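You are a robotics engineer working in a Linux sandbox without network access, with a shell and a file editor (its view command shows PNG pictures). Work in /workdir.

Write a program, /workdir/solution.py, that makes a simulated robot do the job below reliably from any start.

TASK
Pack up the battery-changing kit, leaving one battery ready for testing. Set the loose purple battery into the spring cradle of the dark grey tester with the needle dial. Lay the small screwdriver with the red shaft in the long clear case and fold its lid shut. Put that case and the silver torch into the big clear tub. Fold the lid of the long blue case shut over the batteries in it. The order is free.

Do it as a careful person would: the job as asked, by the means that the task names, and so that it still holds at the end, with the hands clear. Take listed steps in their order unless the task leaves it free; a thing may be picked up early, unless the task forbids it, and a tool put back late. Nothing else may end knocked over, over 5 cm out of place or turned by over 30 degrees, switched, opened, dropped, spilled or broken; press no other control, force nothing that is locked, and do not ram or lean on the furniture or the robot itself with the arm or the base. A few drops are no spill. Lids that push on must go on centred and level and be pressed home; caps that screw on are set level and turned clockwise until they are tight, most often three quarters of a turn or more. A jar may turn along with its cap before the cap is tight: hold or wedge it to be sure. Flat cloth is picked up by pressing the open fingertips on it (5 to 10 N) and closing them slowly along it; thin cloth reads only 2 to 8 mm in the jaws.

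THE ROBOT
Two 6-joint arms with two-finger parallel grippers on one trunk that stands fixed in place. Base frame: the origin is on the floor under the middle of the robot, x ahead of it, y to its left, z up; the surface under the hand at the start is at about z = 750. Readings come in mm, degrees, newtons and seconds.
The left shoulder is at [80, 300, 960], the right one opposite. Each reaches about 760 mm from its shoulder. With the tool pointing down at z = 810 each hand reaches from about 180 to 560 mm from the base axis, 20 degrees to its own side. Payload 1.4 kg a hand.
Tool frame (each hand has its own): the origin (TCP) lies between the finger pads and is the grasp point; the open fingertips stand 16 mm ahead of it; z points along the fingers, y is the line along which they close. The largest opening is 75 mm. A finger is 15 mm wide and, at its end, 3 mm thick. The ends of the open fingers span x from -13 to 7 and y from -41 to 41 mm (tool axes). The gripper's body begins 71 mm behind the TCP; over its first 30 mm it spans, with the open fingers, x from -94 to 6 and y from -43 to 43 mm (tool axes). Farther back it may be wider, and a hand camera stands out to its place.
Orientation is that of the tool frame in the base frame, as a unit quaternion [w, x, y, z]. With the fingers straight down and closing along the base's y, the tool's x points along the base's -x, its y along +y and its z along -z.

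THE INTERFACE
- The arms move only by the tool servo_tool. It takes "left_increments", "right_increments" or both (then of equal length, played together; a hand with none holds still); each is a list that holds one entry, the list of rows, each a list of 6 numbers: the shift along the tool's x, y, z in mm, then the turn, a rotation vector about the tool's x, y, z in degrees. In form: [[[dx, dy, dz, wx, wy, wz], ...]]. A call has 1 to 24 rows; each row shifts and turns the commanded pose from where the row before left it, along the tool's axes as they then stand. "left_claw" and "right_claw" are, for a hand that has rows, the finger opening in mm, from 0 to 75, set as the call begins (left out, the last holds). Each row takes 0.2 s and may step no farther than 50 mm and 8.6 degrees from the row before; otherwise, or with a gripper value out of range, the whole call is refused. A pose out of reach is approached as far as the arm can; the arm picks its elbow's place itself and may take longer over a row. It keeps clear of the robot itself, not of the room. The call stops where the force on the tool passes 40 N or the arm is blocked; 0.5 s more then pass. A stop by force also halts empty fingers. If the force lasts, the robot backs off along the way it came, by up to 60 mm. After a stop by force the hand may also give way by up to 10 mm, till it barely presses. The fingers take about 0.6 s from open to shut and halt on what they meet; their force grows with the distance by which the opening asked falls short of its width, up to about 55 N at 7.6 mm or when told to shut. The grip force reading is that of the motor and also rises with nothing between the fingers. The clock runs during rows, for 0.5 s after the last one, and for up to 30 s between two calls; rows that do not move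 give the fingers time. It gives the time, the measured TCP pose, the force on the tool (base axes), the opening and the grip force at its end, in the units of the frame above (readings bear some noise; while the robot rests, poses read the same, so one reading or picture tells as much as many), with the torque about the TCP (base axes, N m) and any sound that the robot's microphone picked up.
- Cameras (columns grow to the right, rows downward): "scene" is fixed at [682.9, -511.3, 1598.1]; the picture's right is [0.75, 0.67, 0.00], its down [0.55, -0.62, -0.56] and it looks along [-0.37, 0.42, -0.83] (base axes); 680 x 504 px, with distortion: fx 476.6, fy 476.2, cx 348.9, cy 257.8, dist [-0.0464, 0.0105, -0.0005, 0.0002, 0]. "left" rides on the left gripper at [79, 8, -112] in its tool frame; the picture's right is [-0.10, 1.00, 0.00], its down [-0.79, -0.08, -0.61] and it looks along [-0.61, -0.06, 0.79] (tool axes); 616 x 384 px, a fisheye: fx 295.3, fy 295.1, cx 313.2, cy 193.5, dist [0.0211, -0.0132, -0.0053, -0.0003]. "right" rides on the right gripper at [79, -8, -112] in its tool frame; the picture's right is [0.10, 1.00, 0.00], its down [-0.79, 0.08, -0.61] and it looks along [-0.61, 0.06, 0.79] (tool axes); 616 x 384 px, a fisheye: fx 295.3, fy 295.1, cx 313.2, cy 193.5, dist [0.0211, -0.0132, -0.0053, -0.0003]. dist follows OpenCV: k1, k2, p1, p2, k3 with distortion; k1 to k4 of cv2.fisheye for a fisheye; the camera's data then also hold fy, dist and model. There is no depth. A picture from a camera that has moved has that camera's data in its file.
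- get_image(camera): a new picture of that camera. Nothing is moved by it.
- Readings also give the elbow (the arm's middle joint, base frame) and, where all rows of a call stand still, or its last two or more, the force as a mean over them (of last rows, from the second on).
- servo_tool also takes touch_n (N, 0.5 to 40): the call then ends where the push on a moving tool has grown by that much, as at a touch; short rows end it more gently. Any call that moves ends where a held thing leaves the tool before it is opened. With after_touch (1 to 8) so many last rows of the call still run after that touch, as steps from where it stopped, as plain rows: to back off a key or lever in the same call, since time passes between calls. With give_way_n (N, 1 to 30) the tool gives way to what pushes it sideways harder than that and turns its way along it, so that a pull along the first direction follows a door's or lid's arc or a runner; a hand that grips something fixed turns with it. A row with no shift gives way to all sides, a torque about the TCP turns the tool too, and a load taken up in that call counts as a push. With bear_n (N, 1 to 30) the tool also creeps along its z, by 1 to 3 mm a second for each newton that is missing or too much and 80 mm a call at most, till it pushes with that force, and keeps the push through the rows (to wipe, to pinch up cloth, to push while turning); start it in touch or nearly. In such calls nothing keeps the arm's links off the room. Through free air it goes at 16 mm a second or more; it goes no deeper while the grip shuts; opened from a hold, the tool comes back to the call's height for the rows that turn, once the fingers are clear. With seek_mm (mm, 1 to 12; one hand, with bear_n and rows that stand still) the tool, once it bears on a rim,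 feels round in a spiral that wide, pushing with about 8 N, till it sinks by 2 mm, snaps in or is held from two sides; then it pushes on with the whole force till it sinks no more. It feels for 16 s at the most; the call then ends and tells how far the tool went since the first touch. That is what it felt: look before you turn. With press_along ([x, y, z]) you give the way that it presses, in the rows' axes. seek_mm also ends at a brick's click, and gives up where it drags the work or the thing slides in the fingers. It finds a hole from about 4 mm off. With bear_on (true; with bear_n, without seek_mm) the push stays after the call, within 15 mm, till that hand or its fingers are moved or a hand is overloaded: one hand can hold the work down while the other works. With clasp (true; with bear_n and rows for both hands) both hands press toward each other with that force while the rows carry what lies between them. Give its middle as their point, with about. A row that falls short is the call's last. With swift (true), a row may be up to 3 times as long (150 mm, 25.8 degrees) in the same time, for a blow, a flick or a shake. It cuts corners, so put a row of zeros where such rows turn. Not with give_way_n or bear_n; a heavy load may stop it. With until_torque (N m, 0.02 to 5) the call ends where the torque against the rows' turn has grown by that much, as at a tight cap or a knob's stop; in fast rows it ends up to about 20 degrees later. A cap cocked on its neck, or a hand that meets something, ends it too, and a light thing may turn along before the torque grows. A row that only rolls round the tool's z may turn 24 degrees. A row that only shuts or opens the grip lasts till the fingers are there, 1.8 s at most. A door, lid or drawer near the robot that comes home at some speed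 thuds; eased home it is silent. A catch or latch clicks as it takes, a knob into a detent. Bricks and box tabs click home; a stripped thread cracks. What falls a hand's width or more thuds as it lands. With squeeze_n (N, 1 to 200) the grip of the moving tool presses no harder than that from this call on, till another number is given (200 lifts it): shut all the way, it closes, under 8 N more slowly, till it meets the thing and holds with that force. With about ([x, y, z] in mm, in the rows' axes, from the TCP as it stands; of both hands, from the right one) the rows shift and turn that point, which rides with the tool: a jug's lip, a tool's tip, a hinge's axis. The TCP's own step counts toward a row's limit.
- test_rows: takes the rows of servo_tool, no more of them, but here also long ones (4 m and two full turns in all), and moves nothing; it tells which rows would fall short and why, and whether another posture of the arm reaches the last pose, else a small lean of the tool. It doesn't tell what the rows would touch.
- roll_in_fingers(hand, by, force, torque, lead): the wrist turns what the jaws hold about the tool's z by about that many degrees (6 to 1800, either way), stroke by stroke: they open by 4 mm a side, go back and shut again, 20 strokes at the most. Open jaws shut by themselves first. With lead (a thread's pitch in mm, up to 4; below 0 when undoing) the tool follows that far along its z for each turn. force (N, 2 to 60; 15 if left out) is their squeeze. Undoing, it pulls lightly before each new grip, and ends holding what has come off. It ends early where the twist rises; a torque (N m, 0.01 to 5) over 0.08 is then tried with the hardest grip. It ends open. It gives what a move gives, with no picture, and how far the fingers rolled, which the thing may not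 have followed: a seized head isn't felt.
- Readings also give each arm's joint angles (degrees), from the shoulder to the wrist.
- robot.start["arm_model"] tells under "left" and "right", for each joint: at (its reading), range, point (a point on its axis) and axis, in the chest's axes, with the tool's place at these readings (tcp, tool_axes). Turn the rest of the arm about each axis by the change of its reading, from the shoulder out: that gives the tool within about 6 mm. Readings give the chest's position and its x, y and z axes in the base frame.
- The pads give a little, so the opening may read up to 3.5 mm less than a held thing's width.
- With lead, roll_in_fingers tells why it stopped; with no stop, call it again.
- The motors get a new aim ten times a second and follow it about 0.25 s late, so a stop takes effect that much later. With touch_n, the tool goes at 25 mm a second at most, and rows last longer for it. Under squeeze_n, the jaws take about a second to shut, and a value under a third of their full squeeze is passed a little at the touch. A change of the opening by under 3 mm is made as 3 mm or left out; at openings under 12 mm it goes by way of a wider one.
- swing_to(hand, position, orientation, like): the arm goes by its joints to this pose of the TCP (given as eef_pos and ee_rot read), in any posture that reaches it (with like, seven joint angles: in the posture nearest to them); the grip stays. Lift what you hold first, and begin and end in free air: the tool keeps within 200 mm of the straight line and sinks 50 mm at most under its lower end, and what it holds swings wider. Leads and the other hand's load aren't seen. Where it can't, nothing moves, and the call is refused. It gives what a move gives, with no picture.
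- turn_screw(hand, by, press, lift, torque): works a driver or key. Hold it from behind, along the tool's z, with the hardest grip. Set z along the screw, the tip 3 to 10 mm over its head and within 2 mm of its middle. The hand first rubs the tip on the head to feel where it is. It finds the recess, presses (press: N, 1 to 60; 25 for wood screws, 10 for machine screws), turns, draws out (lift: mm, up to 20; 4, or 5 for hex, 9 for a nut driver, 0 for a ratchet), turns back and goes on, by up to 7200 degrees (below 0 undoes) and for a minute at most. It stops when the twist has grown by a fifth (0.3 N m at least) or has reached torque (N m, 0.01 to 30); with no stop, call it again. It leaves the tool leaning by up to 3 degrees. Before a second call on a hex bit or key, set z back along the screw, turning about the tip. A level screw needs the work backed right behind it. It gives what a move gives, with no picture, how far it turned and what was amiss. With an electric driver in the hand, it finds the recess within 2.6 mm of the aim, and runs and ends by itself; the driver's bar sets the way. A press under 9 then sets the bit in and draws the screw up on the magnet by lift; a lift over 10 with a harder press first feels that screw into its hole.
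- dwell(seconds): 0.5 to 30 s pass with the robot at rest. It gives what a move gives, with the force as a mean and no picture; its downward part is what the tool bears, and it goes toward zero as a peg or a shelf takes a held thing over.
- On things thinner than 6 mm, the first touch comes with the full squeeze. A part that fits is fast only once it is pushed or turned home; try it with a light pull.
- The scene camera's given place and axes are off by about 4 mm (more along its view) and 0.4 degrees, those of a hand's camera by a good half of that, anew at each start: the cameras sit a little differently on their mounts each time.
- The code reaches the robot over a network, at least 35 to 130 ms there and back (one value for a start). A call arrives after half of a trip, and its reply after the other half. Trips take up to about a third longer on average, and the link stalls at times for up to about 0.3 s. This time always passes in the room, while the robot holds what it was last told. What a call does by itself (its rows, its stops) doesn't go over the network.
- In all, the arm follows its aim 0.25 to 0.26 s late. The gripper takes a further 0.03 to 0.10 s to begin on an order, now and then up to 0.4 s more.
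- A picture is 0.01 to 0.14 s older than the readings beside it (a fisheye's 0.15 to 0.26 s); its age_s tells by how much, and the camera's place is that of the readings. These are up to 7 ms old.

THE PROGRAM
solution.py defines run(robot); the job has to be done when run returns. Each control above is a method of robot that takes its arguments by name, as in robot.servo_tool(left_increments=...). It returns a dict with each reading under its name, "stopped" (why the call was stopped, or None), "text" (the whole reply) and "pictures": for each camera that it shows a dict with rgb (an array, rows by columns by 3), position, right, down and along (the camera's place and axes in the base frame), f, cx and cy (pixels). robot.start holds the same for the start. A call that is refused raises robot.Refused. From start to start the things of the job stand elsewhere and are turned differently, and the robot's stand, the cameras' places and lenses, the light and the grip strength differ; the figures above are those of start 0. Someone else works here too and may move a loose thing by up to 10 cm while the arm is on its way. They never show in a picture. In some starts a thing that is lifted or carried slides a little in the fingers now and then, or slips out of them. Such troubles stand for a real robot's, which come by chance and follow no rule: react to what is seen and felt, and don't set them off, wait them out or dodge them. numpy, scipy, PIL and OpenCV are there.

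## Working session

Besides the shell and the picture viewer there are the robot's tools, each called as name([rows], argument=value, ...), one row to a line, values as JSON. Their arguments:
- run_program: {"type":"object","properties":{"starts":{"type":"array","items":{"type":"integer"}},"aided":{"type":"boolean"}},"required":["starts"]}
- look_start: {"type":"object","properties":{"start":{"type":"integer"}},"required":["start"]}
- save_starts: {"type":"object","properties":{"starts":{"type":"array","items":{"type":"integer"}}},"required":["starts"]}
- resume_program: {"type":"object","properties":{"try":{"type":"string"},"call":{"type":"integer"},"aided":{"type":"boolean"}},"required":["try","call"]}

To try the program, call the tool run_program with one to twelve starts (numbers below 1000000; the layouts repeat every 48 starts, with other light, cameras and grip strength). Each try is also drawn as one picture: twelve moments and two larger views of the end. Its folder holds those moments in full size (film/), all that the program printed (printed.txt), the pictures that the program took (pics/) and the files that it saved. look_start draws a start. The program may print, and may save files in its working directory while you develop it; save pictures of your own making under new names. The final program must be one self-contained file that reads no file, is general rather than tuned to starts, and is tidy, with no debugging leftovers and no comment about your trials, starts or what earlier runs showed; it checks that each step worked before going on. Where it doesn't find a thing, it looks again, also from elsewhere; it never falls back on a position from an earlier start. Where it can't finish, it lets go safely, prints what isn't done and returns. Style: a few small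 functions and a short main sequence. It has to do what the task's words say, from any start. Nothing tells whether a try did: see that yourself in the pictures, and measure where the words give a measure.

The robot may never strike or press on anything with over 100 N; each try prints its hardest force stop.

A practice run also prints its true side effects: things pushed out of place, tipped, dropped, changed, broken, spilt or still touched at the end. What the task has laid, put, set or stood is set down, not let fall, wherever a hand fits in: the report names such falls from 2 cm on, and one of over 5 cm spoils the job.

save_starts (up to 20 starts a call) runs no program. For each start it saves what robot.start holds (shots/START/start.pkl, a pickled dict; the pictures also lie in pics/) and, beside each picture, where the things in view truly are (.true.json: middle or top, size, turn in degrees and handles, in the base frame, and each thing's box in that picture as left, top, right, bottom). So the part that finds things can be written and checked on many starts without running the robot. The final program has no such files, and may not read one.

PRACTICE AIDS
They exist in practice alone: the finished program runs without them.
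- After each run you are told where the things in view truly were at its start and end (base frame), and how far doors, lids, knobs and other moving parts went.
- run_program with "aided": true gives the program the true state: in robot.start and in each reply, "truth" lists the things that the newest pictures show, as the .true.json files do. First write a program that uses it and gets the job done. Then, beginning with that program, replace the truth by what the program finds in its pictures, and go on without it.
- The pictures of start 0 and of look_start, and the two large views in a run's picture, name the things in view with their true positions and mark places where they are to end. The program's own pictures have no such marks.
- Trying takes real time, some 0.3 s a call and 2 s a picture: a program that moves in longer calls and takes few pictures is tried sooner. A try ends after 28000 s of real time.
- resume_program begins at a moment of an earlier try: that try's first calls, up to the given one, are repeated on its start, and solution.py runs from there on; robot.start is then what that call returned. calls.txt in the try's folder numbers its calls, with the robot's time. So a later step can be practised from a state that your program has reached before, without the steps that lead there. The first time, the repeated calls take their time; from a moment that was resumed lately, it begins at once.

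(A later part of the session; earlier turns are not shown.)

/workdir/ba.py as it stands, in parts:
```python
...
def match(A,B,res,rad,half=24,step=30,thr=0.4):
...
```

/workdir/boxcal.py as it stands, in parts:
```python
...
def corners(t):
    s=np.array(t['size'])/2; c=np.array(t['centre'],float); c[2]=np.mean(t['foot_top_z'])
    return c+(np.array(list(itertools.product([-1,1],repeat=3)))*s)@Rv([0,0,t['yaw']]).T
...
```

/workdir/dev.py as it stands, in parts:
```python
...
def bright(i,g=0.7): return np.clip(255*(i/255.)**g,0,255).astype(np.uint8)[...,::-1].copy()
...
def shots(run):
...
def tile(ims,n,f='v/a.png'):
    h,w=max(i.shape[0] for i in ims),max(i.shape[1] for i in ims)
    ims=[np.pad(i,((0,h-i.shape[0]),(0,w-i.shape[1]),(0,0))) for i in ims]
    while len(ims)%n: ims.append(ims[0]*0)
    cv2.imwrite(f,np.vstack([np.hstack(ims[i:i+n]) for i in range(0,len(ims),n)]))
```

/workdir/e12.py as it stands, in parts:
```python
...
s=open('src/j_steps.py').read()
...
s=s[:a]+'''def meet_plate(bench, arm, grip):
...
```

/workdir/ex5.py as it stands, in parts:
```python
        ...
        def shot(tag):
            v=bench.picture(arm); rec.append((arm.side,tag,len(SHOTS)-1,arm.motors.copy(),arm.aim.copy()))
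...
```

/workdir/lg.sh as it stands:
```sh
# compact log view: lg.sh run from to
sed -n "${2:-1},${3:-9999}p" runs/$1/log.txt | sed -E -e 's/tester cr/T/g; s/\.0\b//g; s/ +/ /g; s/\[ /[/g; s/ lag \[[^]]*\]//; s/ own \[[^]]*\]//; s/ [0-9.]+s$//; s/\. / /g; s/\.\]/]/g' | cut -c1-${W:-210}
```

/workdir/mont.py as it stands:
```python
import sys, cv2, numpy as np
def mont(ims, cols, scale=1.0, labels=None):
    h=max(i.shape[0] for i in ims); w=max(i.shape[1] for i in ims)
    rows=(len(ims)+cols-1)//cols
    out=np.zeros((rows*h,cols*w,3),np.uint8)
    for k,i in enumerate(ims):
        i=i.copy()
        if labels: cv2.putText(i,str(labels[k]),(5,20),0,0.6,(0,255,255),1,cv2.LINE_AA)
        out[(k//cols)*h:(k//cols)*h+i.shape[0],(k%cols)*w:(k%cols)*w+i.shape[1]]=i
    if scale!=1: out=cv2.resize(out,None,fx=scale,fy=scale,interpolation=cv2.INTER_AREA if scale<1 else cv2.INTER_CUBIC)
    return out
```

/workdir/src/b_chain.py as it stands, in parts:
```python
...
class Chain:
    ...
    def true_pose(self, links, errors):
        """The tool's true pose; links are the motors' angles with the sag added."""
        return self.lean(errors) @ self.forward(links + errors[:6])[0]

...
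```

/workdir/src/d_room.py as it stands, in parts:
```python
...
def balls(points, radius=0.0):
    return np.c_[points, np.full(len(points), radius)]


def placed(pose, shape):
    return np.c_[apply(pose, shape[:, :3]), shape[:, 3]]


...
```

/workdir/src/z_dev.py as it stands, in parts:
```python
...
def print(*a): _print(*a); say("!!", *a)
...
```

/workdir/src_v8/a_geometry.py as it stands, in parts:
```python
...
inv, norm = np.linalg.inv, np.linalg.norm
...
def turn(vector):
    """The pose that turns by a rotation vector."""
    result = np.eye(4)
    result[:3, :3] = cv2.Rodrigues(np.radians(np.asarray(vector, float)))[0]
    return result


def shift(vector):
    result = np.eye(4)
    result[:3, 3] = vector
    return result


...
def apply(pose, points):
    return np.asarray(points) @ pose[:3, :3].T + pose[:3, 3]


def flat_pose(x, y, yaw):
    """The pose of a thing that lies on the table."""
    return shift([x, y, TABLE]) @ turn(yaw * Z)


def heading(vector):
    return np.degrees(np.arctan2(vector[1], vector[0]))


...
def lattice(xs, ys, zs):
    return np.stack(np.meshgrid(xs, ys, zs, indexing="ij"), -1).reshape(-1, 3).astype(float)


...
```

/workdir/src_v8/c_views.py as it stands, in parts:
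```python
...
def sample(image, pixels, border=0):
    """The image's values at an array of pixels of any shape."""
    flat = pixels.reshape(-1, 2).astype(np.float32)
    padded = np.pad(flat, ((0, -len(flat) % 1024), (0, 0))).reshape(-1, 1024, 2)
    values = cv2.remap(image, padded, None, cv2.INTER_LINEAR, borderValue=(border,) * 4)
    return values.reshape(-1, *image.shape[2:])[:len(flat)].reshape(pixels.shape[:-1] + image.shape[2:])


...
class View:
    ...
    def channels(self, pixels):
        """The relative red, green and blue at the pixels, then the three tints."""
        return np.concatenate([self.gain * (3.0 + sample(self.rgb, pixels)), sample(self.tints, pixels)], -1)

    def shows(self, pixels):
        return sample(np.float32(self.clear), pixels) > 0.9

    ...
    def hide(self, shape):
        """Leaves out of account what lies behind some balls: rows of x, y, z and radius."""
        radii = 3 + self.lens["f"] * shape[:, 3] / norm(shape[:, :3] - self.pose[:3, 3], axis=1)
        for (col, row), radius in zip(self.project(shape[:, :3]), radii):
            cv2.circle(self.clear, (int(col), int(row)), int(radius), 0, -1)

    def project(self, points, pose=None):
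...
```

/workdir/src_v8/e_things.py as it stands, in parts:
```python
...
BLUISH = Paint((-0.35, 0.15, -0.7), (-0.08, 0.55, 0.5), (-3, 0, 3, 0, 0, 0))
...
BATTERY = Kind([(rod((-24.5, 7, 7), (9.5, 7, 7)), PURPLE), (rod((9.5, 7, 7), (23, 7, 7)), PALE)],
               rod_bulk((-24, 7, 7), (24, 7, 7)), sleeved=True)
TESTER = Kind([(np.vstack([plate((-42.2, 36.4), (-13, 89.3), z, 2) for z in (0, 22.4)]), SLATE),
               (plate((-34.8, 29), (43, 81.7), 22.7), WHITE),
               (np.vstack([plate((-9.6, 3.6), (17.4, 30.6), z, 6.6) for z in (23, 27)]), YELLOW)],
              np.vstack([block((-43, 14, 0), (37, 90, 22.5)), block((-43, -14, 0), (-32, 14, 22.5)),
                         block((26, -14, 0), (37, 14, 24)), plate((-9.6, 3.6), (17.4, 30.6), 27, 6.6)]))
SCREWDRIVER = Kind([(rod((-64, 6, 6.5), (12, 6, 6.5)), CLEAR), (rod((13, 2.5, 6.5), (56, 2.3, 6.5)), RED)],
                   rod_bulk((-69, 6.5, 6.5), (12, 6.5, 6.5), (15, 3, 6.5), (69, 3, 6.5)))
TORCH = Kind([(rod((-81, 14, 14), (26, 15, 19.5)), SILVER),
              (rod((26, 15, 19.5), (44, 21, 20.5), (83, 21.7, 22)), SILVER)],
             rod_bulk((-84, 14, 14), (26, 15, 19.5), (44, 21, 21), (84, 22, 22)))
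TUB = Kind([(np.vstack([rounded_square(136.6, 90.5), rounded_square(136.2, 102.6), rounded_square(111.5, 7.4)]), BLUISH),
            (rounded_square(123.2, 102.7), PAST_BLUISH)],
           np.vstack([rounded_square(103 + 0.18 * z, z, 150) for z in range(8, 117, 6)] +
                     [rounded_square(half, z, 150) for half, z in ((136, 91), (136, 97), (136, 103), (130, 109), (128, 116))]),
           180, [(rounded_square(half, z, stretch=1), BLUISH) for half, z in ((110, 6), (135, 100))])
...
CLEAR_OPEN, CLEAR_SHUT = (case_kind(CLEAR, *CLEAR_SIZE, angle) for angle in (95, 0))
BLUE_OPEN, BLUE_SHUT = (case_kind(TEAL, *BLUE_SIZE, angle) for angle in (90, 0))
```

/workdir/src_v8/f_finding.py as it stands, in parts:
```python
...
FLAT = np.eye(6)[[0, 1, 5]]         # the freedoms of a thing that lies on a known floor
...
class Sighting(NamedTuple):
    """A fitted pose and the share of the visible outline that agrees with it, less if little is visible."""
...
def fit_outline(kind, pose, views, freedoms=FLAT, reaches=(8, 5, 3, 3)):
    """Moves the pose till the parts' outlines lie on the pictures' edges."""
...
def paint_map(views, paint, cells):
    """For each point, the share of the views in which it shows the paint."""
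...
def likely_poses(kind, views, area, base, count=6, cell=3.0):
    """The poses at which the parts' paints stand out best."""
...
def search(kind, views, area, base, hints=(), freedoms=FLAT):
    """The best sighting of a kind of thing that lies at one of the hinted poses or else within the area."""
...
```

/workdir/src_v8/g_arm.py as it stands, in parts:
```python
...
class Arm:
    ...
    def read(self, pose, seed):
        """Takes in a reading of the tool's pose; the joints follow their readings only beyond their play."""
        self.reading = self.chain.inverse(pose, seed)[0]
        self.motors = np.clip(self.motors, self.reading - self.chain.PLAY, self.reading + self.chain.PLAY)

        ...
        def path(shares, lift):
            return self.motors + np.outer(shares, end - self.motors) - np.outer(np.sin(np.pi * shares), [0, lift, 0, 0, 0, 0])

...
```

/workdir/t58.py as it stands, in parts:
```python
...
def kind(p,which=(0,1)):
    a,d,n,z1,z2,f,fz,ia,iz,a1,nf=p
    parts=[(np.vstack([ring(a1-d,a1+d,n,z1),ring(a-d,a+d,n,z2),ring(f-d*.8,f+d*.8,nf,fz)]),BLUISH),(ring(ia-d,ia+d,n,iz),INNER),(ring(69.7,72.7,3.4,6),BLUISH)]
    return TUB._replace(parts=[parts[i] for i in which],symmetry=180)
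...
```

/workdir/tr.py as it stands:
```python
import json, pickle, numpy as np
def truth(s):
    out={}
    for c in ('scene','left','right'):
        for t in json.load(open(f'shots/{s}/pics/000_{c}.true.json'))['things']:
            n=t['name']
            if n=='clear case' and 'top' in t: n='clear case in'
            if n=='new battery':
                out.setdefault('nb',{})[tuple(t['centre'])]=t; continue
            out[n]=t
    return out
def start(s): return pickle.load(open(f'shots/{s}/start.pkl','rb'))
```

```bash
cd /workdir && cat > m132.py <<'E'
import cv2,glob
from mont import mont
fs=['203_right','204_scene','230_right','233_right','237_right','239_right','242_right','245_right','248_right']
import os
print(sorted(os.listdir('runs/051_start132/pics'))[138:160])
ims=[cv2.imread('runs/051_start132/pics/%s.png'%f) for f in fs]
cv2.imwrite('v/m132.png',mont([i[:400] for i in ims],3,0.75,fs))
E
python3 m132.py; sed -n 60,200p dev.py; bash lg.sh 051_start132 | grep -n -E "look|search|scene|!!" | sed -n 92,135p | cut -c1-150
```

```text
['227_right.json', '227_right.png', '228_scene.json', '228_scene.png', '230_right.json', '230_right.png', '231_scene.json', '231_scene.png', '233_right.json', '233_right.png', '234_scene.json', '234_scene.png', '235_scene.json', '235_scene.png', '237_right.json', '237_right.png', '239_right.json', '239_right.png', '240_scene.json', '240_scene.png', '242_right.json', '242_right.png']
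    M=np.array([[k,0,size/2-k*c[0]],[0,k,size/2-k*c[1]]]); im=cv2.warpAffine(bright(np.float32(v.rgb)*(0.6+0.4*v.clear[...,None])),M,(size,size),flags=cv2.INTER_CUBIC)
    for p in P@M[:,:2].T+M[:,2]: cv2.circle(im,tuple(np.int32(p*16)),12,(0,255,0),-1,cv2.LINE_AA,4)
    return im
def shots(run):
    st,S=pickle.load(open(run+'/shots.pkl','rb'))
    try: ch={h:Chain(st,h) for h in ('left','right')}
    except Exception: s0=start(int(run.split('start')[1])); ch={h:Chain(s0,h) for h in ('left','right')}
    def get(i):
        s=S[i]; k=ch.get(s['side'])
        if k: k.errors=s['errors']
        v=View(s['lens'],k,s['links'],s['gap'] or 0); v.pose=s['pose']; v.shot=s; return v
    return get,S
def tile(ims,n,f='v/a.png'):
    h,w=max(i.shape[0] for i in ims),max(i.shape[1] for i in ims)
    ims=[np.pad(i,((0,h-i.shape[0]),(0,w-i.shape[1]),(0,0))) for i in ims]
    while len(ims)%n: ims.append(ims[0]*0)
    cv2.imwrite(f,np.vstack([np.hstack(ims[i:i+n]) for i in range(0,len(ims),n)]))
280: scene 67
281: search ['TUB'] (523 -143.7 750) yaw 24.1 agree 0.25 moved [41.4 -15.4 -66 ]
283: look 68 (#207) matches 458
284: scene 69
285: search ['TUB'] (528.1 -146.2 750) yaw 119.1 agree 0.23 moved [46.4 -17.8 29 ]
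287: look 70 (#210) matches 242
288: scene 71
289: search ['TUB'] (532.4 -161.5 750) yaw 35.8 agree 0.31 moved [50.7 -33.1 -54.3]
290: scene 72
291: search ['TUB'] (530.1 -147.5 750) yaw 116.6 agree 0.26 moved [48.4 -19.2 26.5]
292:!! stow_case: the tub is nowhere to be seen
294: look 73 (#214) matches 400
296: look 74 (#216) matches 233 0.2s screwdriver>508,-313,932,75/26
297: scene 75
298: search ['TUB'] (530.2 -170.2 750) yaw 54.7 agree 0.27 moved [48.6 -41.8 -35.4]
300: look 76 (#219) matches 74
301: scene 77
302: search ['TUB'] (559 -215.7 750) yaw 19 agree 0.31 moved [77.4 -87.4 -71.1]
304: look 78 (#222) matches 608
305: scene 79
306: search ['TUB'] (557.9 -224 750) yaw 15.9 agree 0.33 moved [76.3 -95.7 -74.2]
308: look 80 (#225) matches 337
309: scene 81
310: search ['TUB'] (528.9 -159.1 750) yaw 38.7 agree 0.26 moved [47.3 -30.8 -51.4]
311: scene 82
312: search ['TUB'] (533.3 -162.3 750) yaw 36.9 agree 0.32 moved [51.7 -34 -53.2]
313:!! stow_case: the tub is nowhere to be seen
315: look 83 (#229) matches 427
317: look 84 (#231) matches 233
318: scene 85
319: search ['TUB'] (598.5 -154.8 750) yaw 14.1 agree 0.22 moved [116.8 -26.4 -76 ]
321: look 86 (#234) matches 78
322: scene 87
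323: search ['TUB'] (485.3 -135.1 750) yaw 89 agree 0.11 moved [3.7 -6.7 -1.1]
325: look 88 (#237) matches 614
326: scene 89
327: search ['TUB'] (527.3 -159.5 750) yaw 39.7 agree 0.21 moved [45.7 -31.1 -50.4]
329: look 90 (#240) matches 326
330: scene 91
331: search ['TUB'] (533.1 -162.4 750) yaw 34.4 agree 0.28 moved [51.4 -34.1 -55.7]
332: scene 92
333: search ['TUB'] (530.1 -163.2 750) yaw 42.8 agree 0.28 moved [48.4 -34.8 -47.3]
334:!! stow_case: the tub is nowhere to be seen
341: look 93 (#246) matches 54
```

View /workdir/v/m132.png

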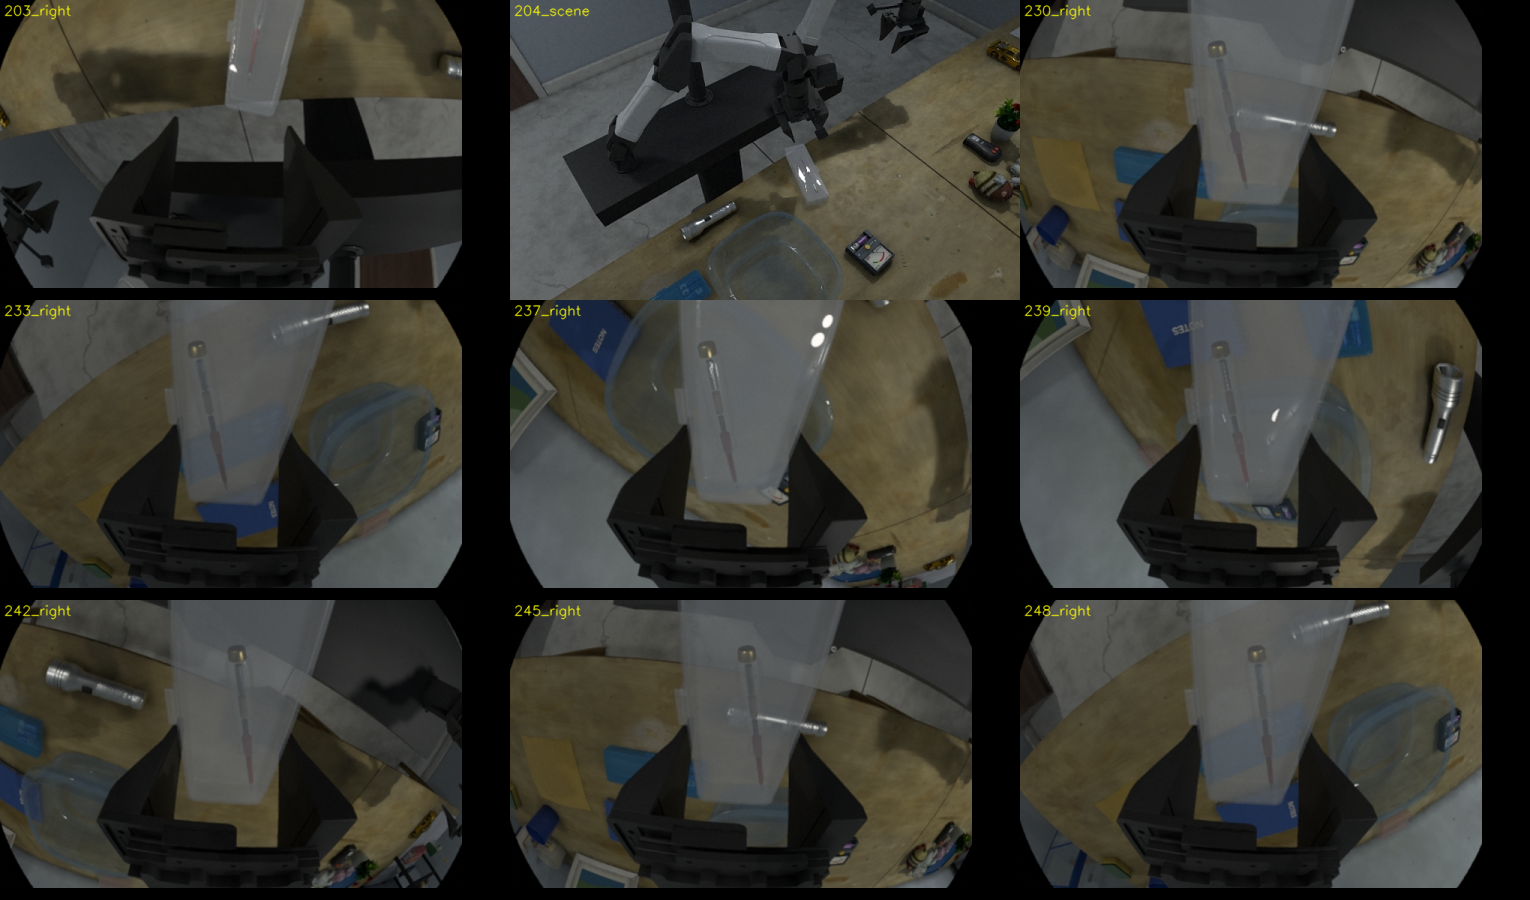

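```bash
cd /workdir && cat > t80.py <<'E'
from dev import *
get,S=shots('runs/051_start132')
true=flat_pose(553.8,-164.6,89.6)
ids=[i for i,s in enumerate(S) if 176<=s['call']<=270]
for i in ids:
    v=get(i)
    f=fit_outline(TUB,true,[v])
    L=list(likely_poses(TUB,[v],((350,-400),(750,100)),750))
    print(i,S[i]['call'],S[i]['side'],S[i]['held'],'%.2f'%f.agreement,[ (int(p[0,3]),int(p[1,3]),int(heading(p[:3,0]))) for p in L])
E
python3 t80.py | head -50
```

```text
56 176 left None 0.12 [(404, -184, 54), (404, -184, 144), (350, -121, 84), (350, -121, 174), (395, -202, 24), (395, -202, 114)]
57 181 right None 0.00 []
58 182 None None 0.97 [(518, -133, 6), (518, -133, 96), (548, -121, 48), (548, -121, 138), (596, -169, 18), (596, -169, 108)]
59 185 right None 0.00 []
60 186 None None 0.97 [(518, -133, 6), (518, -133, 96), (596, -166, 24), (596, -166, 114), (521, -169, 54), (521, -169, 144)]
61 196 right clear case 0.55 [(566, -73, 6), (566, -73, 96), (557, -166, 0), (557, -166, 90), (560, -115, 42), (560, -115, 132)]
62 197 None None 0.76 [(593, -169, 18), (593, -169, 108), (599, -169, 48), (599, -169, 138), (560, -169, 78), (560, -169, 168)]
63 199 right clear case 0.77 [(515, -151, 42), (515, -151, 132), (512, -154, 72), (512, -154, 162), (503, -154, 12), (503, -154, 102)]
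64 201 right clear case 0.59 [(551, -280, 12), (551, -280, 102), (563, -295, 66), (563, -295, 156), (485, -274, 72), (485, -274, 162)]
65 202 None None 0.82 [(563, -106, 54), (563, -106, 144), (569, -115, 24), (569, -115, 114), (524, -130, 84), (524, -130, 174)]
66 204 right clear case 0.78 [(566, -211, 42), (566, -211, 132), (611, -241, 12), (611, -241, 102), (569, -235, 72), (569, -235, 162)]
67 205 None None 0.97 [(515, -133, 6), (515, -133, 96), (596, -166, 18), (596, -166, 108), (599, -169, 48), (599, -169, 138)]
68 207 right clear case 0.13 [(374, -232, 6), (374, -232, 96), (368, -247, 36), (368, -247, 126), (383, -238, 66), (383, -238, 156)]
69 208 None None 0.98 [(518, -133, 6), (518, -133, 96), (548, -121, 48), (548, -121, 138), (596, -166, 18), (596, -166, 108)]
70 210 right clear case 0.94 [(512, -160, 6), (512, -160, 96), (530, -154, 36), (530, -154, 126), (518, -151, 66), (518, -151, 156)]
71 211 None None 0.99 [(518, -133, 6), (518, -133, 96), (548, -121, 48), (548, -121, 138), (596, -169, 18), (596, -169, 108)]
72 212 None None 0.97 [(518, -133, 6), (518, -133, 96), (551, -121, 48), (551, -121, 138), (596, -169, 18), (596, -169, 108)]
73 214 right clear case 0.76 [(512, -154, 42), (512, -154, 132), (527, -127, 0), (527, -127, 90), (548, -76, 59), (548, -76, 150)]
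74 216 right clear case 0.59 [(554, -274, 12), (554, -274, 102), (557, -298, 66), (557, -298, 156), (632, -220, 84), (632, -220, 174)]
75 217 None None 0.86 [(554, -106, 66), (554, -106, 156), (569, -115, 24), (569, -115, 114), (515, -184, 78), (515, -184, 168)]
76 219 right clear case 0.78 [(566, -208, 42), (566, -208, 132), (608, -235, 12), (608, -235, 102), (569, -232, 72), (569, -232, 162)]
77 220 None None 0.98 [(518, -133, 6), (518, -133, 96), (596, -163, 59), (596, -163, 150), (596, -166, 119), (596, -166, 29)]
78 222 right clear case 0.12 [(371, -238, 6), (371, -238, 96), (380, -241, 66), (380, -241, 156), (365, -253, 36), (365, -253, 126)]
79 223 None None 0.97 [(521, -130, 0), (521, -130, 90), (596, -163, 59), (548, -121, 138), (560, -118, 29), (599, -157, 168)]
80 225 right clear case 0.93 [(512, -160, 6), (512, -160, 96), (530, -154, 36), (530, -154, 126), (518, -151, 66), (518, -151, 156)]
81 226 None None 0.97 [(515, -133, 6), (515, -133, 96), (593, -169, 24), (593, -169, 114), (554, -106, 66), (554, -106, 156)]
82 227 None None 0.97 [(518, -133, 6), (518, -133, 96), (548, -121, 48), (548, -121, 138), (596, -166, 18), (596, -166, 108)]
83 229 right clear case 0.70 [(515, -151, 42), (515, -151, 132), (527, -130, 0), (527, -130, 90), (500, -214, 78), (500, -214, 168)]
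84 231 right clear case 0.61 [(554, -280, 18), (554, -280, 108), (563, -298, 66), (563, -298, 156), (632, -220, 84), (632, -220, 174)]
85 232 None None 0.84 [(554, -169, 6), (554, -169, 96), (554, -106, 66), (554, -106, 156), (563, -115, 36), (563, -115, 126)]
86 234 right clear case 0.79 [(566, -208, 42), (566, -208, 132), (608, -235, 12), (608, -235, 102), (569, -229, 72), (569, -229, 162)]
87 235 None None 0.97 [(554, -169, 0), (554, -169, 90), (596, -163, 59), (596, -163, 150), (596, -163, 119), (596, -163, 29)]
88 237 right clear case 0.12 [(371, -232, 6), (371, -232, 96), (368, -250, 66), (368, -250, 156), (365, -250, 36), (365, -250, 126)]
89 238 None None 0.98 [(521, -130, 0), (521, -130, 90), (548, -121, 48), (548, -121, 138), (599, -166, 18), (599, -166, 108)]
90 240 right clear case 0.93 [(512, -160, 6), (512, -160, 96), (518, -151, 66), (518, -151, 156), (533, -157, 36), (533, -157, 126)]
91 241 None None 0.98 [(518, -133, 0), (518, -133, 90), (551, -121, 48), (551, -121, 138), (596, -169, 18), (596, -169, 108)]
92 242 None None 0.99 [(518, -133, 6), (518, -133, 96), (548, -121, 48), (548, -121, 138), (596, -169, 18), (596, -169, 108)]
93 246 right clear case 0.00 []
94 247 None None 0.98 [(518, -133, 6), (518, -133, 96), (548, -121, 48), (548, -121, 138), (596, -166, 18), (596, -166, 108)]
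95 253 right None 0.00 []
96 255 right None 0.93 [(515, -130, 6), (515, -130, 96), (506, -154, 42), (506, -154, 132), (524, -208, 6), (524, -208, 96)]
97 257 right None 0.78 [(557, -187, 78), (557, -187, 168), (527, -190, 18), (527, -190, 108), (563, -205, 48), (563, -205, 138)]
98 258 None None 0.87 [(548, -121, 48), (548, -121, 138), (554, -169, 6), (554, -169, 96), (554, -199, 150), (554, -199, 59)]
99 260 right None 0.75 [(569, -214, 42), (569, -214, 132), (611, -244, 12), (611, -244, 102), (569, -232, 72), (569, -232, 162)]
100 261 None None 0.96 [(518, -133, 6), (518, -133, 96), (596, -166, 18), (596, -166, 108), (596, -163, 59), (596, -163, 150)]
101 263 right None 0.14 []
102 264 None None 0.98 [(518, -133, 6), (518, -133, 96), (596, -160, 66), (596, -160, 156), (557, -118, 36), (557, -118, 126)]
103 266 right None 0.94 [(506, -151, 18), (506, -151, 108), (512, -172, 78), (512, -172, 168), (524, -151, 48), (524, -151, 138)]
104 267 None None 0.97 [(518, -133, 6), (518, -133, 96), (548, -121, 48), (548, -121, 138), (596, -169, 18), (596, -169, 108)]
105 270 left None 0.42 [(485, -232, 150), (485, -232, 59), (482, -229, 0), (482, -229, 90), (461, -220, 119), (461, -220, 29)]
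```

```bash
cd /workdir && cat > t81.py <<'E'
from dev import *
get,S=shots('runs/051_start132')
xs,ys=np.arange(300,800,1.5),np.arange(-450,100,1.5)
ims=[]
for i in (69,70,96):
    v=get(i)
    P=lattice(xs,ys,[750+100]).reshape(len(xs),len(ys),3)
    px=v.project(P)
    ims.append(bright(sample(v.rgb,px)))
    pm=paint_map([v],BLUISH,P)
    ims.append(cv2.cvtColor(np.uint8(pm*255),cv2.COLOR_GRAY2BGR))
    c=v.channels(px)@BLUISH.contrast
    ims.append(cv2.cvtColor(np.uint8(np.clip(c*100+60,0,255)),cv2.COLOR_GRAY2BGR))
    c=sample(v.blue,px)
    ims.append(cv2.cvtColor(np.uint8(np.clip(c*300+60,0,255)),cv2.COLOR_GRAY2BGR))
tile(ims,4)
E
python3 t81.py; grep -n "rounded_square" -A8 src/a_geometry.py src/d_room.py | head -30
```

```text
src/d_room.py:17:def rounded_square(half, z, count=48, stretch=1.018):
src/d_room.py-18-    """A level ring that is a little longer along y than along x."""
src/d_room.py-19-    around = np.linspace(0, 2 * np.pi, count, endpoint=False)
src/d_room.py-20-    ring = np.c_[np.cos(around), np.sin(around), 0 * around]
src/d_room.py-21-    return half * ring / norm(ring, 3.4, axis=1, keepdims=True) * [1 / stretch, stretch, 0] + z * Z
src/d_room.py-22-
src/d_room.py-23-
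src/d_room.py-24-def balls(points, radius=0.0):
src/d_room.py-25-    return np.c_[points, np.full(len(points), radius)]
--
src/d_room.py:84:BODY = Room([rounded_square(48, z) + [60, y, 0] for y in (-300, 300) for z in range(860, 1020, 8)], floor=0)
src/d_room.py-85-
src/d_room.py-86-
src/d_room.py-87-def clears_body(chain, stations, shape):
src/d_room.py-88-    """Whether the robot, which goes by its motors' angles, will let the hand pass by its own body."""
src/d_room.py-89-    way = np.linspace(stations[:-1], stations[1:], 6).reshape(-1, 6)
src/d_room.py-90-    return BODY.clearance([chain.forward(motors)[0] for motors in way], shape).min() > 12
src/d_room.py-91-
src/d_room.py-92-
```

View /workdir/v/a.png

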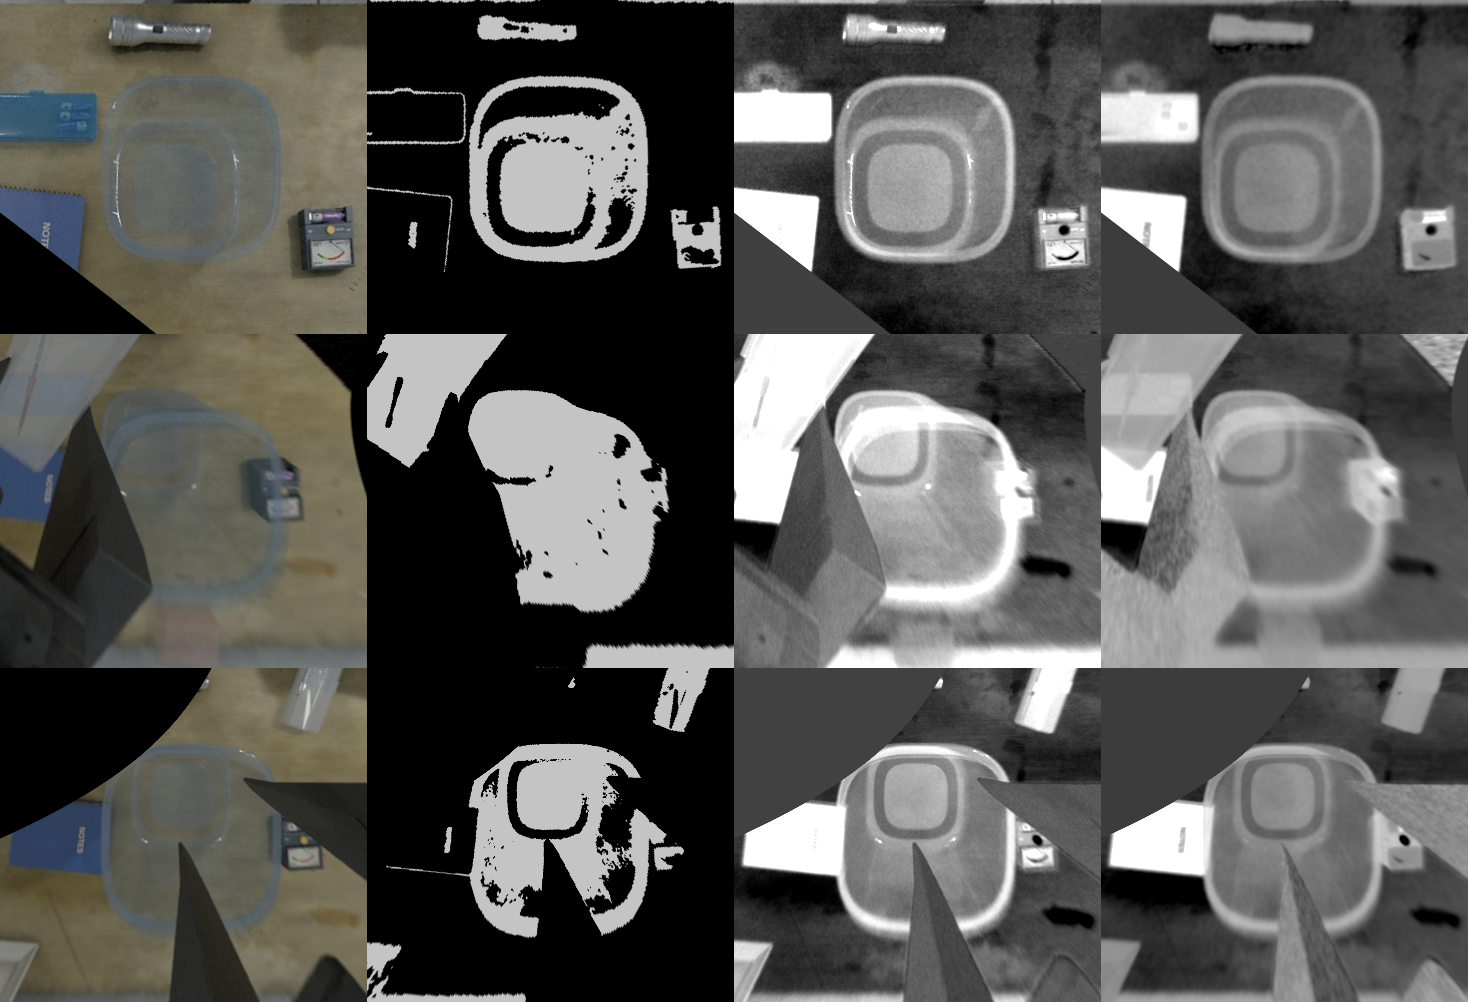

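```bash
cd /workdir && nproc; free -g | head -2; cat par.sh; ls runs | tail -40 | tr '\n' ' '; cat > t82.py <<'E'
# benchmark: is a thing re-found (no usable hint) from a look + scene pair?
from dev import *
import os
VAR=os.environ.get('VAR','')
if VAR: exec(open(VAR).read())
runs=sorted(glob.glob('runs/04[57]_*')+glob.glob('runs/051_*'))
runs=[r for r in runs if os.path.exists(r+'/shots.pkl')]
k,n=int(sys.argv[1]),int(sys.argv[2])
NAMES={'doubtful battery':('battery',[BATTERY],.6),'tester cradle':('tester',[TESTER],.55),'small screwdriver':('screwdriver',[SCREWDRIVER],.65),'torch':('torch',[TORCH],.45),'clear plastic tub':('tub',[TUB],.55),'clear case':('clear case',[CLEAR_OPEN,CLEAR_SHUT],.5),'blue case':('blue case',[BLUE_OPEN,BLUE_SHUT],.5)}
rng=np.random.default_rng(0)
for run in runs[k::n]:
    get,S=shots(run)
    pairs=[i for i in range(12,len(S)-1) if S[i]['side'] and not S[i+1]['side']]
    for i in pairs[::2]:
        V=[get(i),get(i+1)]
        if S[i]['held']: continue
        for name,kinds,sure in NAMES.values():
            pose=S[i]['things'].get(name)
            if pose is None or pose[2,3]>751: continue
            fits=[fit_outline(kd,pose,V) for kd in kinds]; j=np.argmax([f.agreement for f in fits]); kind=kinds[j]; f=fits[j]
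            if f.agreement<sure+0.15: continue
            off=rng.uniform(-70,70,2); reach=115+np.ptp(kind.bulk[:,0])/2
            c=f.pose[:2,3]+off
            t=time.process_time()
            s=search(kind,V,(c-reach,c+reach),750,[shift([*off,0])@f.pose] if norm(off)>25 else [])
            ok=norm(s.pose[:3,3]-f.pose[:3,3])<6 and s.agreement>sure
            print([n for n,kk in globals().items() if kk is kind and n.isupper()][0],int(ok),run[5:],i,'%.2f %.2f %.2f'%(f.agreement,s.agreement,time.process_time()-t),flush=True)
E
```

```text
2
               total        used        free      shared  buff/cache   available
Mem:               3           0           2           0           0           3
export OMP_NUM_THREADS=1 OPENBLAS_NUM_THREADS=1
timeout 550 python3 $1 0 > o1.txt 2>&1 & timeout 550 python3 $1 1 > o2.txt 2>&1; wait; cat o1.txt o2.txt > o.txt; grep -v " ok " o.txt | tail -25 | cut -c1-${W:-200}; grep -c " ok " o.txt
042_start102 042_start103 042_start105 042_start106 042_start107 042_start96 042_start97 042_start99 043_start97 044_start107 045_start108 045_start109 045_start110 045_start111 045_start112 045_start113 045_start114 045_start115 046_start113 047_start116 047_start117 047_start118 047_start119 047_start120 047_start121 047_start122 047_start123 048_start117 049_start117 050_start117 051_start124 051_start125 051_start126 051_start127 051_start128 051_start129 051_start130 051_start131 051_start132 051_start133 
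```

```bash
cd /workdir && sed -i 's/k,n=int(sys.argv\[1\]),int(sys.argv\[2\])/k,n=int(sys.argv[1]),2/; s/pairs\[::2\]/pairs[::4]/' t82.py && cat > sum82.py <<'E'
import collections,sys
D=collections.defaultdict(list)
for l in open('o.txt'):
    w=l.split()
    if len(w)==7 and w[1] in '01': D[w[0]].append((int(w[1]),float(w[6])))
    else: print(l.rstrip()[:200])
for k,v in sorted(D.items()): print(k,sum(a for a,b in v),'/',len(v),'%.2fs'%(sum(b for a,b in v)/len(v)))
E
time bash par.sh t82.py >/dev/null; python3 sum82.py; cp o.txt o82_base.txt
```

```text
BATTERY 48 / 48 0.17s
BLUE_SHUT 98 / 115 0.07s
CLEAR_OPEN 13 / 13 0.40s
CLEAR_SHUT 74 / 84 0.08s
SCREWDRIVER 20 / 22 0.16s
TESTER 104 / 104 0.27s
TORCH 48 / 50 0.26s
TUB 104 / 109 0.18s
real	1m0.539s
user	1m49.429s
sys	0m1.393s
```

```bash
cd /workdir && cat > var1.py <<'E'
def stencil(corners, yaw, cell):
    gap = 1 + int(np.ptp(corners[:, 2]) / 6 / cell)
    half = int(norm(corners[:, :2], axis=1).max() / cell) + 2 * gap + 4
    footprint = apply(turn(yaw * Z), corners)[:, 1::-1] / cell + half
    inside = cv2.fillConvexPoly(np.zeros((2 * half + 1,) * 2, np.float32),
                                cv2.convexHull(np.int32(footprint * 16)), 1, shift=4)
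    ring = cv2.dilate(inside, np.ones((4 * gap + 5,) * 2)) - cv2.dilate(inside, np.ones((2 * gap + 1,) * 2))
    inside = inside - cv2.erode(inside, np.ones((2*gap+7,) * 2))
    return inside / inside.sum() - ring / ring.sum()
E
VAR=var1.py bash par.sh t82.py >/dev/null; python3 sum82.py; grep " 0 " o.txt
```

```text
BATTERY 48 / 48 0.18s
BLUE_SHUT 98 / 115 0.08s
CLEAR_OPEN 13 / 13 0.41s
CLEAR_SHUT 74 / 84 0.09s
SCREWDRIVER 20 / 22 0.17s
TESTER 104 / 104 0.27s
TORCH 48 / 50 0.27s
TUB 104 / 109 0.19s
TUB 0 045_start112 30 0.74 0.39 0.24
CLEAR_SHUT 0 045_start112 30 0.70 0.58 0.11
CLEAR_SHUT 0 047_start116 65 0.75 0.66 0.10
TORCH 0 047_start116 74 0.63 0.30 0.27
BLUE_SHUT 0 047_start118 30 0.90 0.40 0.10
CLEAR_SHUT 0 047_start120 30 0.96 0.64 0.10
BLUE_SHUT 0 047_start120 30 0.95 0.37 0.07
BLUE_SHUT 0 047_start122 30 0.97 0.57 0.10
CLEAR_SHUT 0 047_start122 65 0.80 0.49 0.11
BLUE_SHUT 0 051_start124 30 0.98 0.56 0.06
CLEAR_SHUT 0 051_start124 43 0.82 0.62 0.10
BLUE_SHUT 0 051_start124 43 0.97 0.20 0.08
CLEAR_SHUT 0 051_start124 56 0.94 0.62 0.10
BLUE_SHUT 0 051_start124 56 0.95 0.50 0.06
BLUE_SHUT 0 051_start124 65 0.95 0.17 0.07
CLEAR_SHUT 0 051_start128 13 0.89 0.83 0.10
BLUE_SHUT 0 051_start128 30 1.00 0.52 0.11
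TORCH 0 045_start111 30 0.82 0.32 0.27
CLEAR_SHUT 0 045_start111 43 0.85 0.78 0.10
BLUE_SHUT 0 045_start111 63 0.97 0.36 0.10
BLUE_SHUT 0 045_start113 89 0.95 0.48 0.10
BLUE_SHUT 0 045_start113 98 0.97 0.08 0.06
TUB 0 045_start115 30 0.70 0.28 0.22
TUB 0 047_start117 13 0.73 0.34 0.21
CLEAR_SHUT 0 047_start119 30 0.73 0.62 0.10
BLUE_SHUT 0 047_start123 30 0.68 0.48 0.06
BLUE_SHUT 0 047_start123 56 0.98 0.24 0.10
BLUE_SHUT 0 047_start123 65 1.00 0.24 0.06
TUB 0 051_start125 58 0.72 0.31 0.21
SCREWDRIVER 0 051_start127 13 1.00 0.89 0.01
CLEAR_SHUT 0 051_start127 30 0.69 0.59 0.10
TUB 0 051_start127 56 0.88 0.37 0.22
SCREWDRIVER 0 051_start129 13 0.87 0.88 0.23
BLUE_SHUT 0 051_start133 30 1.00 0.98 0.01
BLUE_SHUT 0 051_start133 44 1.00 0.98 0.07
BLUE_SHUT 0 051_start133 66 0.82 0.60 0.10
```

```bash
cd /workdir && sed -i 's/if VAR: exec(open(VAR).read())/import dev\nif VAR: exec(open(VAR).read(),vars(dev)); globals().update({k:v for k,v in vars(dev).items() if not k.startswith("_")})/' t82.py && VAR=var1.py bash par.sh t82.py >/dev/null; python3 sum82.py; grep " 0 " o.txt
```

```text
BATTERY 48 / 48 0.17s
BLUE_SHUT 113 / 115 0.07s
CLEAR_OPEN 13 / 13 0.39s
CLEAR_SHUT 76 / 84 0.08s
SCREWDRIVER 20 / 22 0.16s
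TESTER 104 / 104 0.26s
TORCH 48 / 50 0.25s
TUB 109 / 109 0.17s
CLEAR_SHUT 0 045_start112 30 0.70 0.58 0.10
CLEAR_SHUT 0 047_start116 65 0.75 0.66 0.10
TORCH 0 047_start116 74 0.63 0.31 0.25
CLEAR_SHUT 0 047_start120 57 0.93 0.75 0.09
CLEAR_SHUT 0 047_start122 65 0.80 0.68 0.09
CLEAR_SHUT 0 051_start124 43 0.82 0.61 0.09
CLEAR_SHUT 0 051_start124 56 0.94 0.59 0.10
CLEAR_SHUT 0 051_start128 13 0.89 0.83 0.10
TORCH 0 045_start111 30 0.82 0.32 0.28
CLEAR_SHUT 0 047_start119 30 0.73 0.62 0.10
SCREWDRIVER 0 051_start127 13 1.00 0.89 0.01
SCREWDRIVER 0 051_start129 13 0.87 0.88 0.23
BLUE_SHUT 0 051_start133 30 1.00 0.98 0.01
BLUE_SHUT 0 051_start133 66 0.82 0.61 0.09
```

```bash
cd /workdir && python3 - <<'E'
s=open('t82.py').read()
s=s.replace("time.process_time()-t),flush=True)","time.process_time()-t),flush=True)\n            if not ok and os.environ.get('DET'): print('   off',apply(inv(f.pose),np.r_[c,750])[:2],'got',apply(inv(f.pose),s.pose[:3,3])[:2],'props',[(*apply(inv(f.pose),p[:3,3])[:2].round().astype(int).tolist(),int((heading((inv(f.pose)@p)[:3,0])+90)%180-90)) for p in likely_poses(kind,V,(c-reach,c+reach),750)])")
open('t82.py','w').write(s)
E
DET=1 VAR=var1.py bash par.sh t82.py >/dev/null; grep -E -A1 "^[A-Z_]+ 0 " o.txt | grep -v "^--"
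```

```text
CLEAR_SHUT 0 045_start112 30 0.70 0.58 0.10
   off [ 64.85 -28.49] got [-7.12  0.06] props [(-12, -1, 2), (14, 2, 2), (-83, 0, -3), (-37, -4, 2), (-110, 0, -3), (-136, 14, -15)]
CLEAR_SHUT 0 047_start116 65 0.75 0.66 0.10
   off [-41.4  -11.55] got [21.17  0.08] props [(20, -1, -3), (-17, 2, -3), (-42, 2, -3), (-151, 166, -69), (45, -1, -3), (-143, 144, -69)]
TORCH 0 047_start116 74 0.63 0.31 0.26
   off [41.12 67.39] got [175.24  39.22] props [(-96, 179, -8), (-48, 114, 75), (171, 42, -2), (-128, 58, 3), (180, 38, 3), (218, 94, -62)]
CLEAR_SHUT 0 047_start120 57 0.93 0.75 0.09
   off [ 10.82 -19.7 ] got [-20.02  -0.07] props [(-53, -1, 3), (-17, -3, -2), (217, -15, -2), (124, 142, 81), (-214, -151, -2), (-50, -164, -2)]
CLEAR_SHUT 0 047_start122 65 0.80 0.68 0.10
   off [-24.8  -41.67] got [24.67  0.05] props [(200, -139, -48), (-70, -112, -48), (-31, -133, -36), (-53, -25, 23), (-122, -57, -48), (19, 1, 5)]
CLEAR_SHUT 0 051_start124 43 0.82 0.61 0.10
   off [32.18 23.24] got [12.64 -0.09] props [(12, 0, 0), (-18, 3, 0), (46, 1, -6), (76, -2, -6), (28, 17, -12), (104, -7, -6)]
CLEAR_SHUT 0 051_start124 56 0.94 0.59 0.10
   off [33.7  15.28] got [68.96  0.08] props [(78, 4, 4), (136, 42, -49), (-163, 114, -43), (44, 43, 52), (62, 22, 22), (52, -2, 4)]
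CLEAR_SHUT 0 051_start128 13 0.89 0.83 0.10
   off [-13.36  71.81] got [-3.74 84.19] props [(-6, 93, -3), (2, -9, 2), (-71, 31, -81), (-73, 55, -81), (-185, 171, 86), (0, 19, 20)]
TORCH 0 045_start111 30 0.82 0.32 0.25
   off [-54.65 -15.14] got [-44.73   1.52] props [(135, -70, 5), (-207, -64, 0), (-189, -64, 5), (-225, -67, 0), (-231, -67, 0), (-249, -67, 0)]
CLEAR_SHUT 0 047_start119 30 0.73 0.62 0.10
   off [-47.13   3.85] got [-50.68  -0.07] props [(4, -1, 0), (14, -249, -42), (-256, -24, -42), (-64, 0, 0), (-64, -276, 47), (-225, -133, 71)]
SCREWDRIVER 0 051_start127 13 1.00 0.89 0.01
   off [-26.43  -6.7 ] got [-16.21   0.06] props [(0, 1, -4), (-15, -2, 1), (14, 0, -4), (70, -3, -4), (-28, -1, 1), (80, -9, -10)]
SCREWDRIVER 0 051_start129 13 0.87 0.88 0.21
   off [-14.19 -27.49] got [-10.58   0.02] props [(-1, 0, -2), (-14, 1, -2), (10, 2, -2), (63, -2, -2), (-26, 2, -2), (23, 1, -2)]
BLUE_SHUT 0 051_start133 30 1.00 0.98 0.01
   off [32.96 21.08] got [8.47 0.38] props [(-46, 226, 83), (-49, 199, 83), (-16, -2, 5), (11, 7, -6), (26, -20, 23), (-49, 172, 83)]
BLUE_SHUT 0 051_start133 66 0.82 0.61 0.09
   off [11.64 59.75] got [-10.67  33.95] props [(-43, 220, 77), (-49, 169, 83), (-34, 28, 35), (-91, -5, 23), (-37, 247, 77), (-64, 184, 53)]
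```

```bash
cd /workdir && cp var1.py var2.py && cat >> var2.py <<'E'
MARGIN=float(__import__('os').environ.get('M',0.05))
def search(kind, views, area, base, hints=(), freedoms=FLAT):
    def better(best, pose, margin):
        nearest = sorted(views, key=lambda view: (not view.shows(view.project(pose[:3, 3])), norm(view.pose[:3, 3] - pose[:3, 3])))
        sighting = fit_outline(kind, pose, nearest[:4], freedoms)
        return sighting if sighting.agreement > best.agreement + margin else best
    best = Sighting(np.eye(4), 0)
    for pose in itertools.chain(hints, likely_poses(kind, views, area, base)):
        best = better(best, pose, 0.1 if hints and best.agreement else 0)
        if hints and best.agreement > 0.88:
            break
    for pose in [best.pose @ shift(x * X) for x in (-12, 12, -24, 24)]:
        best = better(best, pose, MARGIN)
    if hints:
        turns = round(heading((inv(best.pose) @ hints[0])[:3, 0]) / kind.symmetry)
        best = best._replace(pose=best.pose @ turn(turns * kind.symmetry * Z))
    return best
E
DET=1 VAR=var2.py bash par.sh t82.py >/dev/null; python3 sum82.py | grep -v off;  grep -E -A1 "^[A-Z_]+ 0 " o.txt | grep -v "^--" | cut -c1-120
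cat > t83.py <<'E'
# does the search jump away from a right hint?
from dev import *
import os,dev
VAR=os.environ.get('VAR','')
if VAR: exec(open(VAR).read(),vars(dev)); globals().update({k:v for k,v in vars(dev).items() if not k.startswith("_")})
runs=sorted(glob.glob('runs/04[57]_*')+glob.glob('runs/051_*'))
k,n=int(sys.argv[1]),2
import re
for run in runs[k::n]:
    get,S=shots(run)
    last=[];lines=open(run+'/log.txt').read().splitlines()
    for j,l in enumerate(lines):
        m=re.match(r'   (look|scene) (\d+)',l)
        if m:
            if m[1]=='look': last=[int(m[2])]
            else: last=last[:1]+[int(m[2])]
        m=re.match(r"   search \['(\w+)'\] \((\S+) (\S+) (\S+)\) yaw (\S+) agree (\S+) moved \[(.*)\]",l)
        if m and last and float(m[6])>0.3 and norm(np.array(m[7].split(),float)[:2])<12 and not (m[1]=='BATTERY' and float(m[4])>751):
            kind=globals()[m[1]]; pose=shift([float(m[2]),float(m[3]),float(m[4])])@turn(float(m[5])*Z)
            V=[get(i) for i in last]
            for v in V:
                if v.chain and v.shot['held']:
                    th={'screwdriver':(SCREWDRIVER,6.5),'torch':(TORCH,17),'battery':(BATTERY,7),'clear case':(CLEAR_SHUT,14)}[v.shot['held']]
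                    v.hide(placed(v.chain.true_pose(v.links,v.chain.errors)@v.shot['hold']@shift(-th[1]*Z),balls(th[0].bulk,4)))
            f=fit_outline(kind,pose,V)
            s=search(kind,V,(pose[:2,3]-200,pose[:2,3]+200),pose[2,3],[pose])
            d=apply(inv(f.pose),s.pose[:3,3])
            print(m[1],int(norm(d)<3),run[5:],last[0],'%.2f %.2f %.2f'%(f.agreement,s.agreement,norm(d)),flush=True)
E
VAR=var2.py bash par.sh t83.py >/dev/null; python3 sum82.py;  grep -E "^[A-Z_]+ 0 " o.txt | cut -c1-120
```

```text
BATTERY 48 / 48 0.24s
BLUE_SHUT 113 / 115 0.11s
CLEAR_OPEN 13 / 13 0.50s
CLEAR_SHUT 80 / 84 0.12s
SCREWDRIVER 21 / 22 0.23s
TESTER 104 / 104 0.36s
TORCH 49 / 50 0.33s
TUB 109 / 109 0.24s
CLEAR_SHUT 0 045_start112 30 0.70 0.64 0.15
   off [ 64.85 -28.49] got [-11.1   -0.05] props [(-12, -1, 2), (14, 2, 2), (-83, 0, -3), (-37, -4, 2), (-110, 0, -3), (
TORCH 0 047_start116 74 0.63 0.31 0.33
   off [41.12 67.39] got [175.24  39.22] props [(-96, 179, -8), (-48, 114, 75), (171, 42, -2), (-128, 58, 3), (180, 38, 
CLEAR_SHUT 0 051_start124 56 0.94 0.66 0.14
   off [33.7  15.28] got [41.88 -0.36] props [(78, 4, 4), (136, 42, -49), (-163, 114, -43), (44, 43, 52), (62, 22, 22), 
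CLEAR_SHUT 0 051_start128 13 0.89 0.89 0.15
   off [-13.36  71.81] got [ 2.9  84.07] props [(-6, 93, -3), (2, -9, 2), (-71, 31, -81), (-73, 55, -81), (-185, 171, 86
CLEAR_SHUT 0 047_start119 30 0.73 0.62 0.13
   off [-47.13   3.85] got [-50.68  -0.07] props [(4, -1, 0), (14, -249, -42), (-256, -24, -42), (-64, 0, 0), (-64, -276
SCREWDRIVER 0 051_start129 13 0.87 0.88 0.29
   off [-14.19 -27.49] got [-10.58   0.02] props [(-1, 0, -2), (-14, 1, -2), (10, 2, -2), (63, -2, -2), (-26, 2, -2), (2
BLUE_SHUT 0 051_start133 30 1.00 0.98 0.04
   off [32.96 21.08] got [8.47 0.38] props [(-46, 226, 83), (-49, 199, 83), (-16, -2, 5), (11, 7, -6), (26, -20, 23), (-
BLUE_SHUT 0 051_start133 66 0.82 0.61 0.13
   off [11.64 59.75] got [-10.67  33.95] props [(-43, 220, 77), (-49, 169, 83), (-34, 28, 35), (-91, -5, 23), (-37, 247,
BATTERY 87 / 88 1.96s
BLUE_OPEN 26 / 26 0.00s
BLUE_SHUT 33 / 34 0.51s
CLEAR_OPEN 78 / 78 0.00s
CLEAR_SHUT 117 / 117 0.03s
SCREWDRIVER 52 / 52 0.00s
TESTER 189 / 189 0.02s
TORCH 94 / 97 0.41s
TUB 115 / 115 0.00s
TORCH 0 051_start124 56 0.33 0.50 22.41
TORCH 0 047_start117 92 0.32 0.39 5.16
BLUE_SHUT 0 051_start125 39 0.41 0.52 16.95
BATTERY 0 051_start127 30 0.58 0.69 172.08
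TORCH 0 051_start131 81 0.44 0.50 11.61
```

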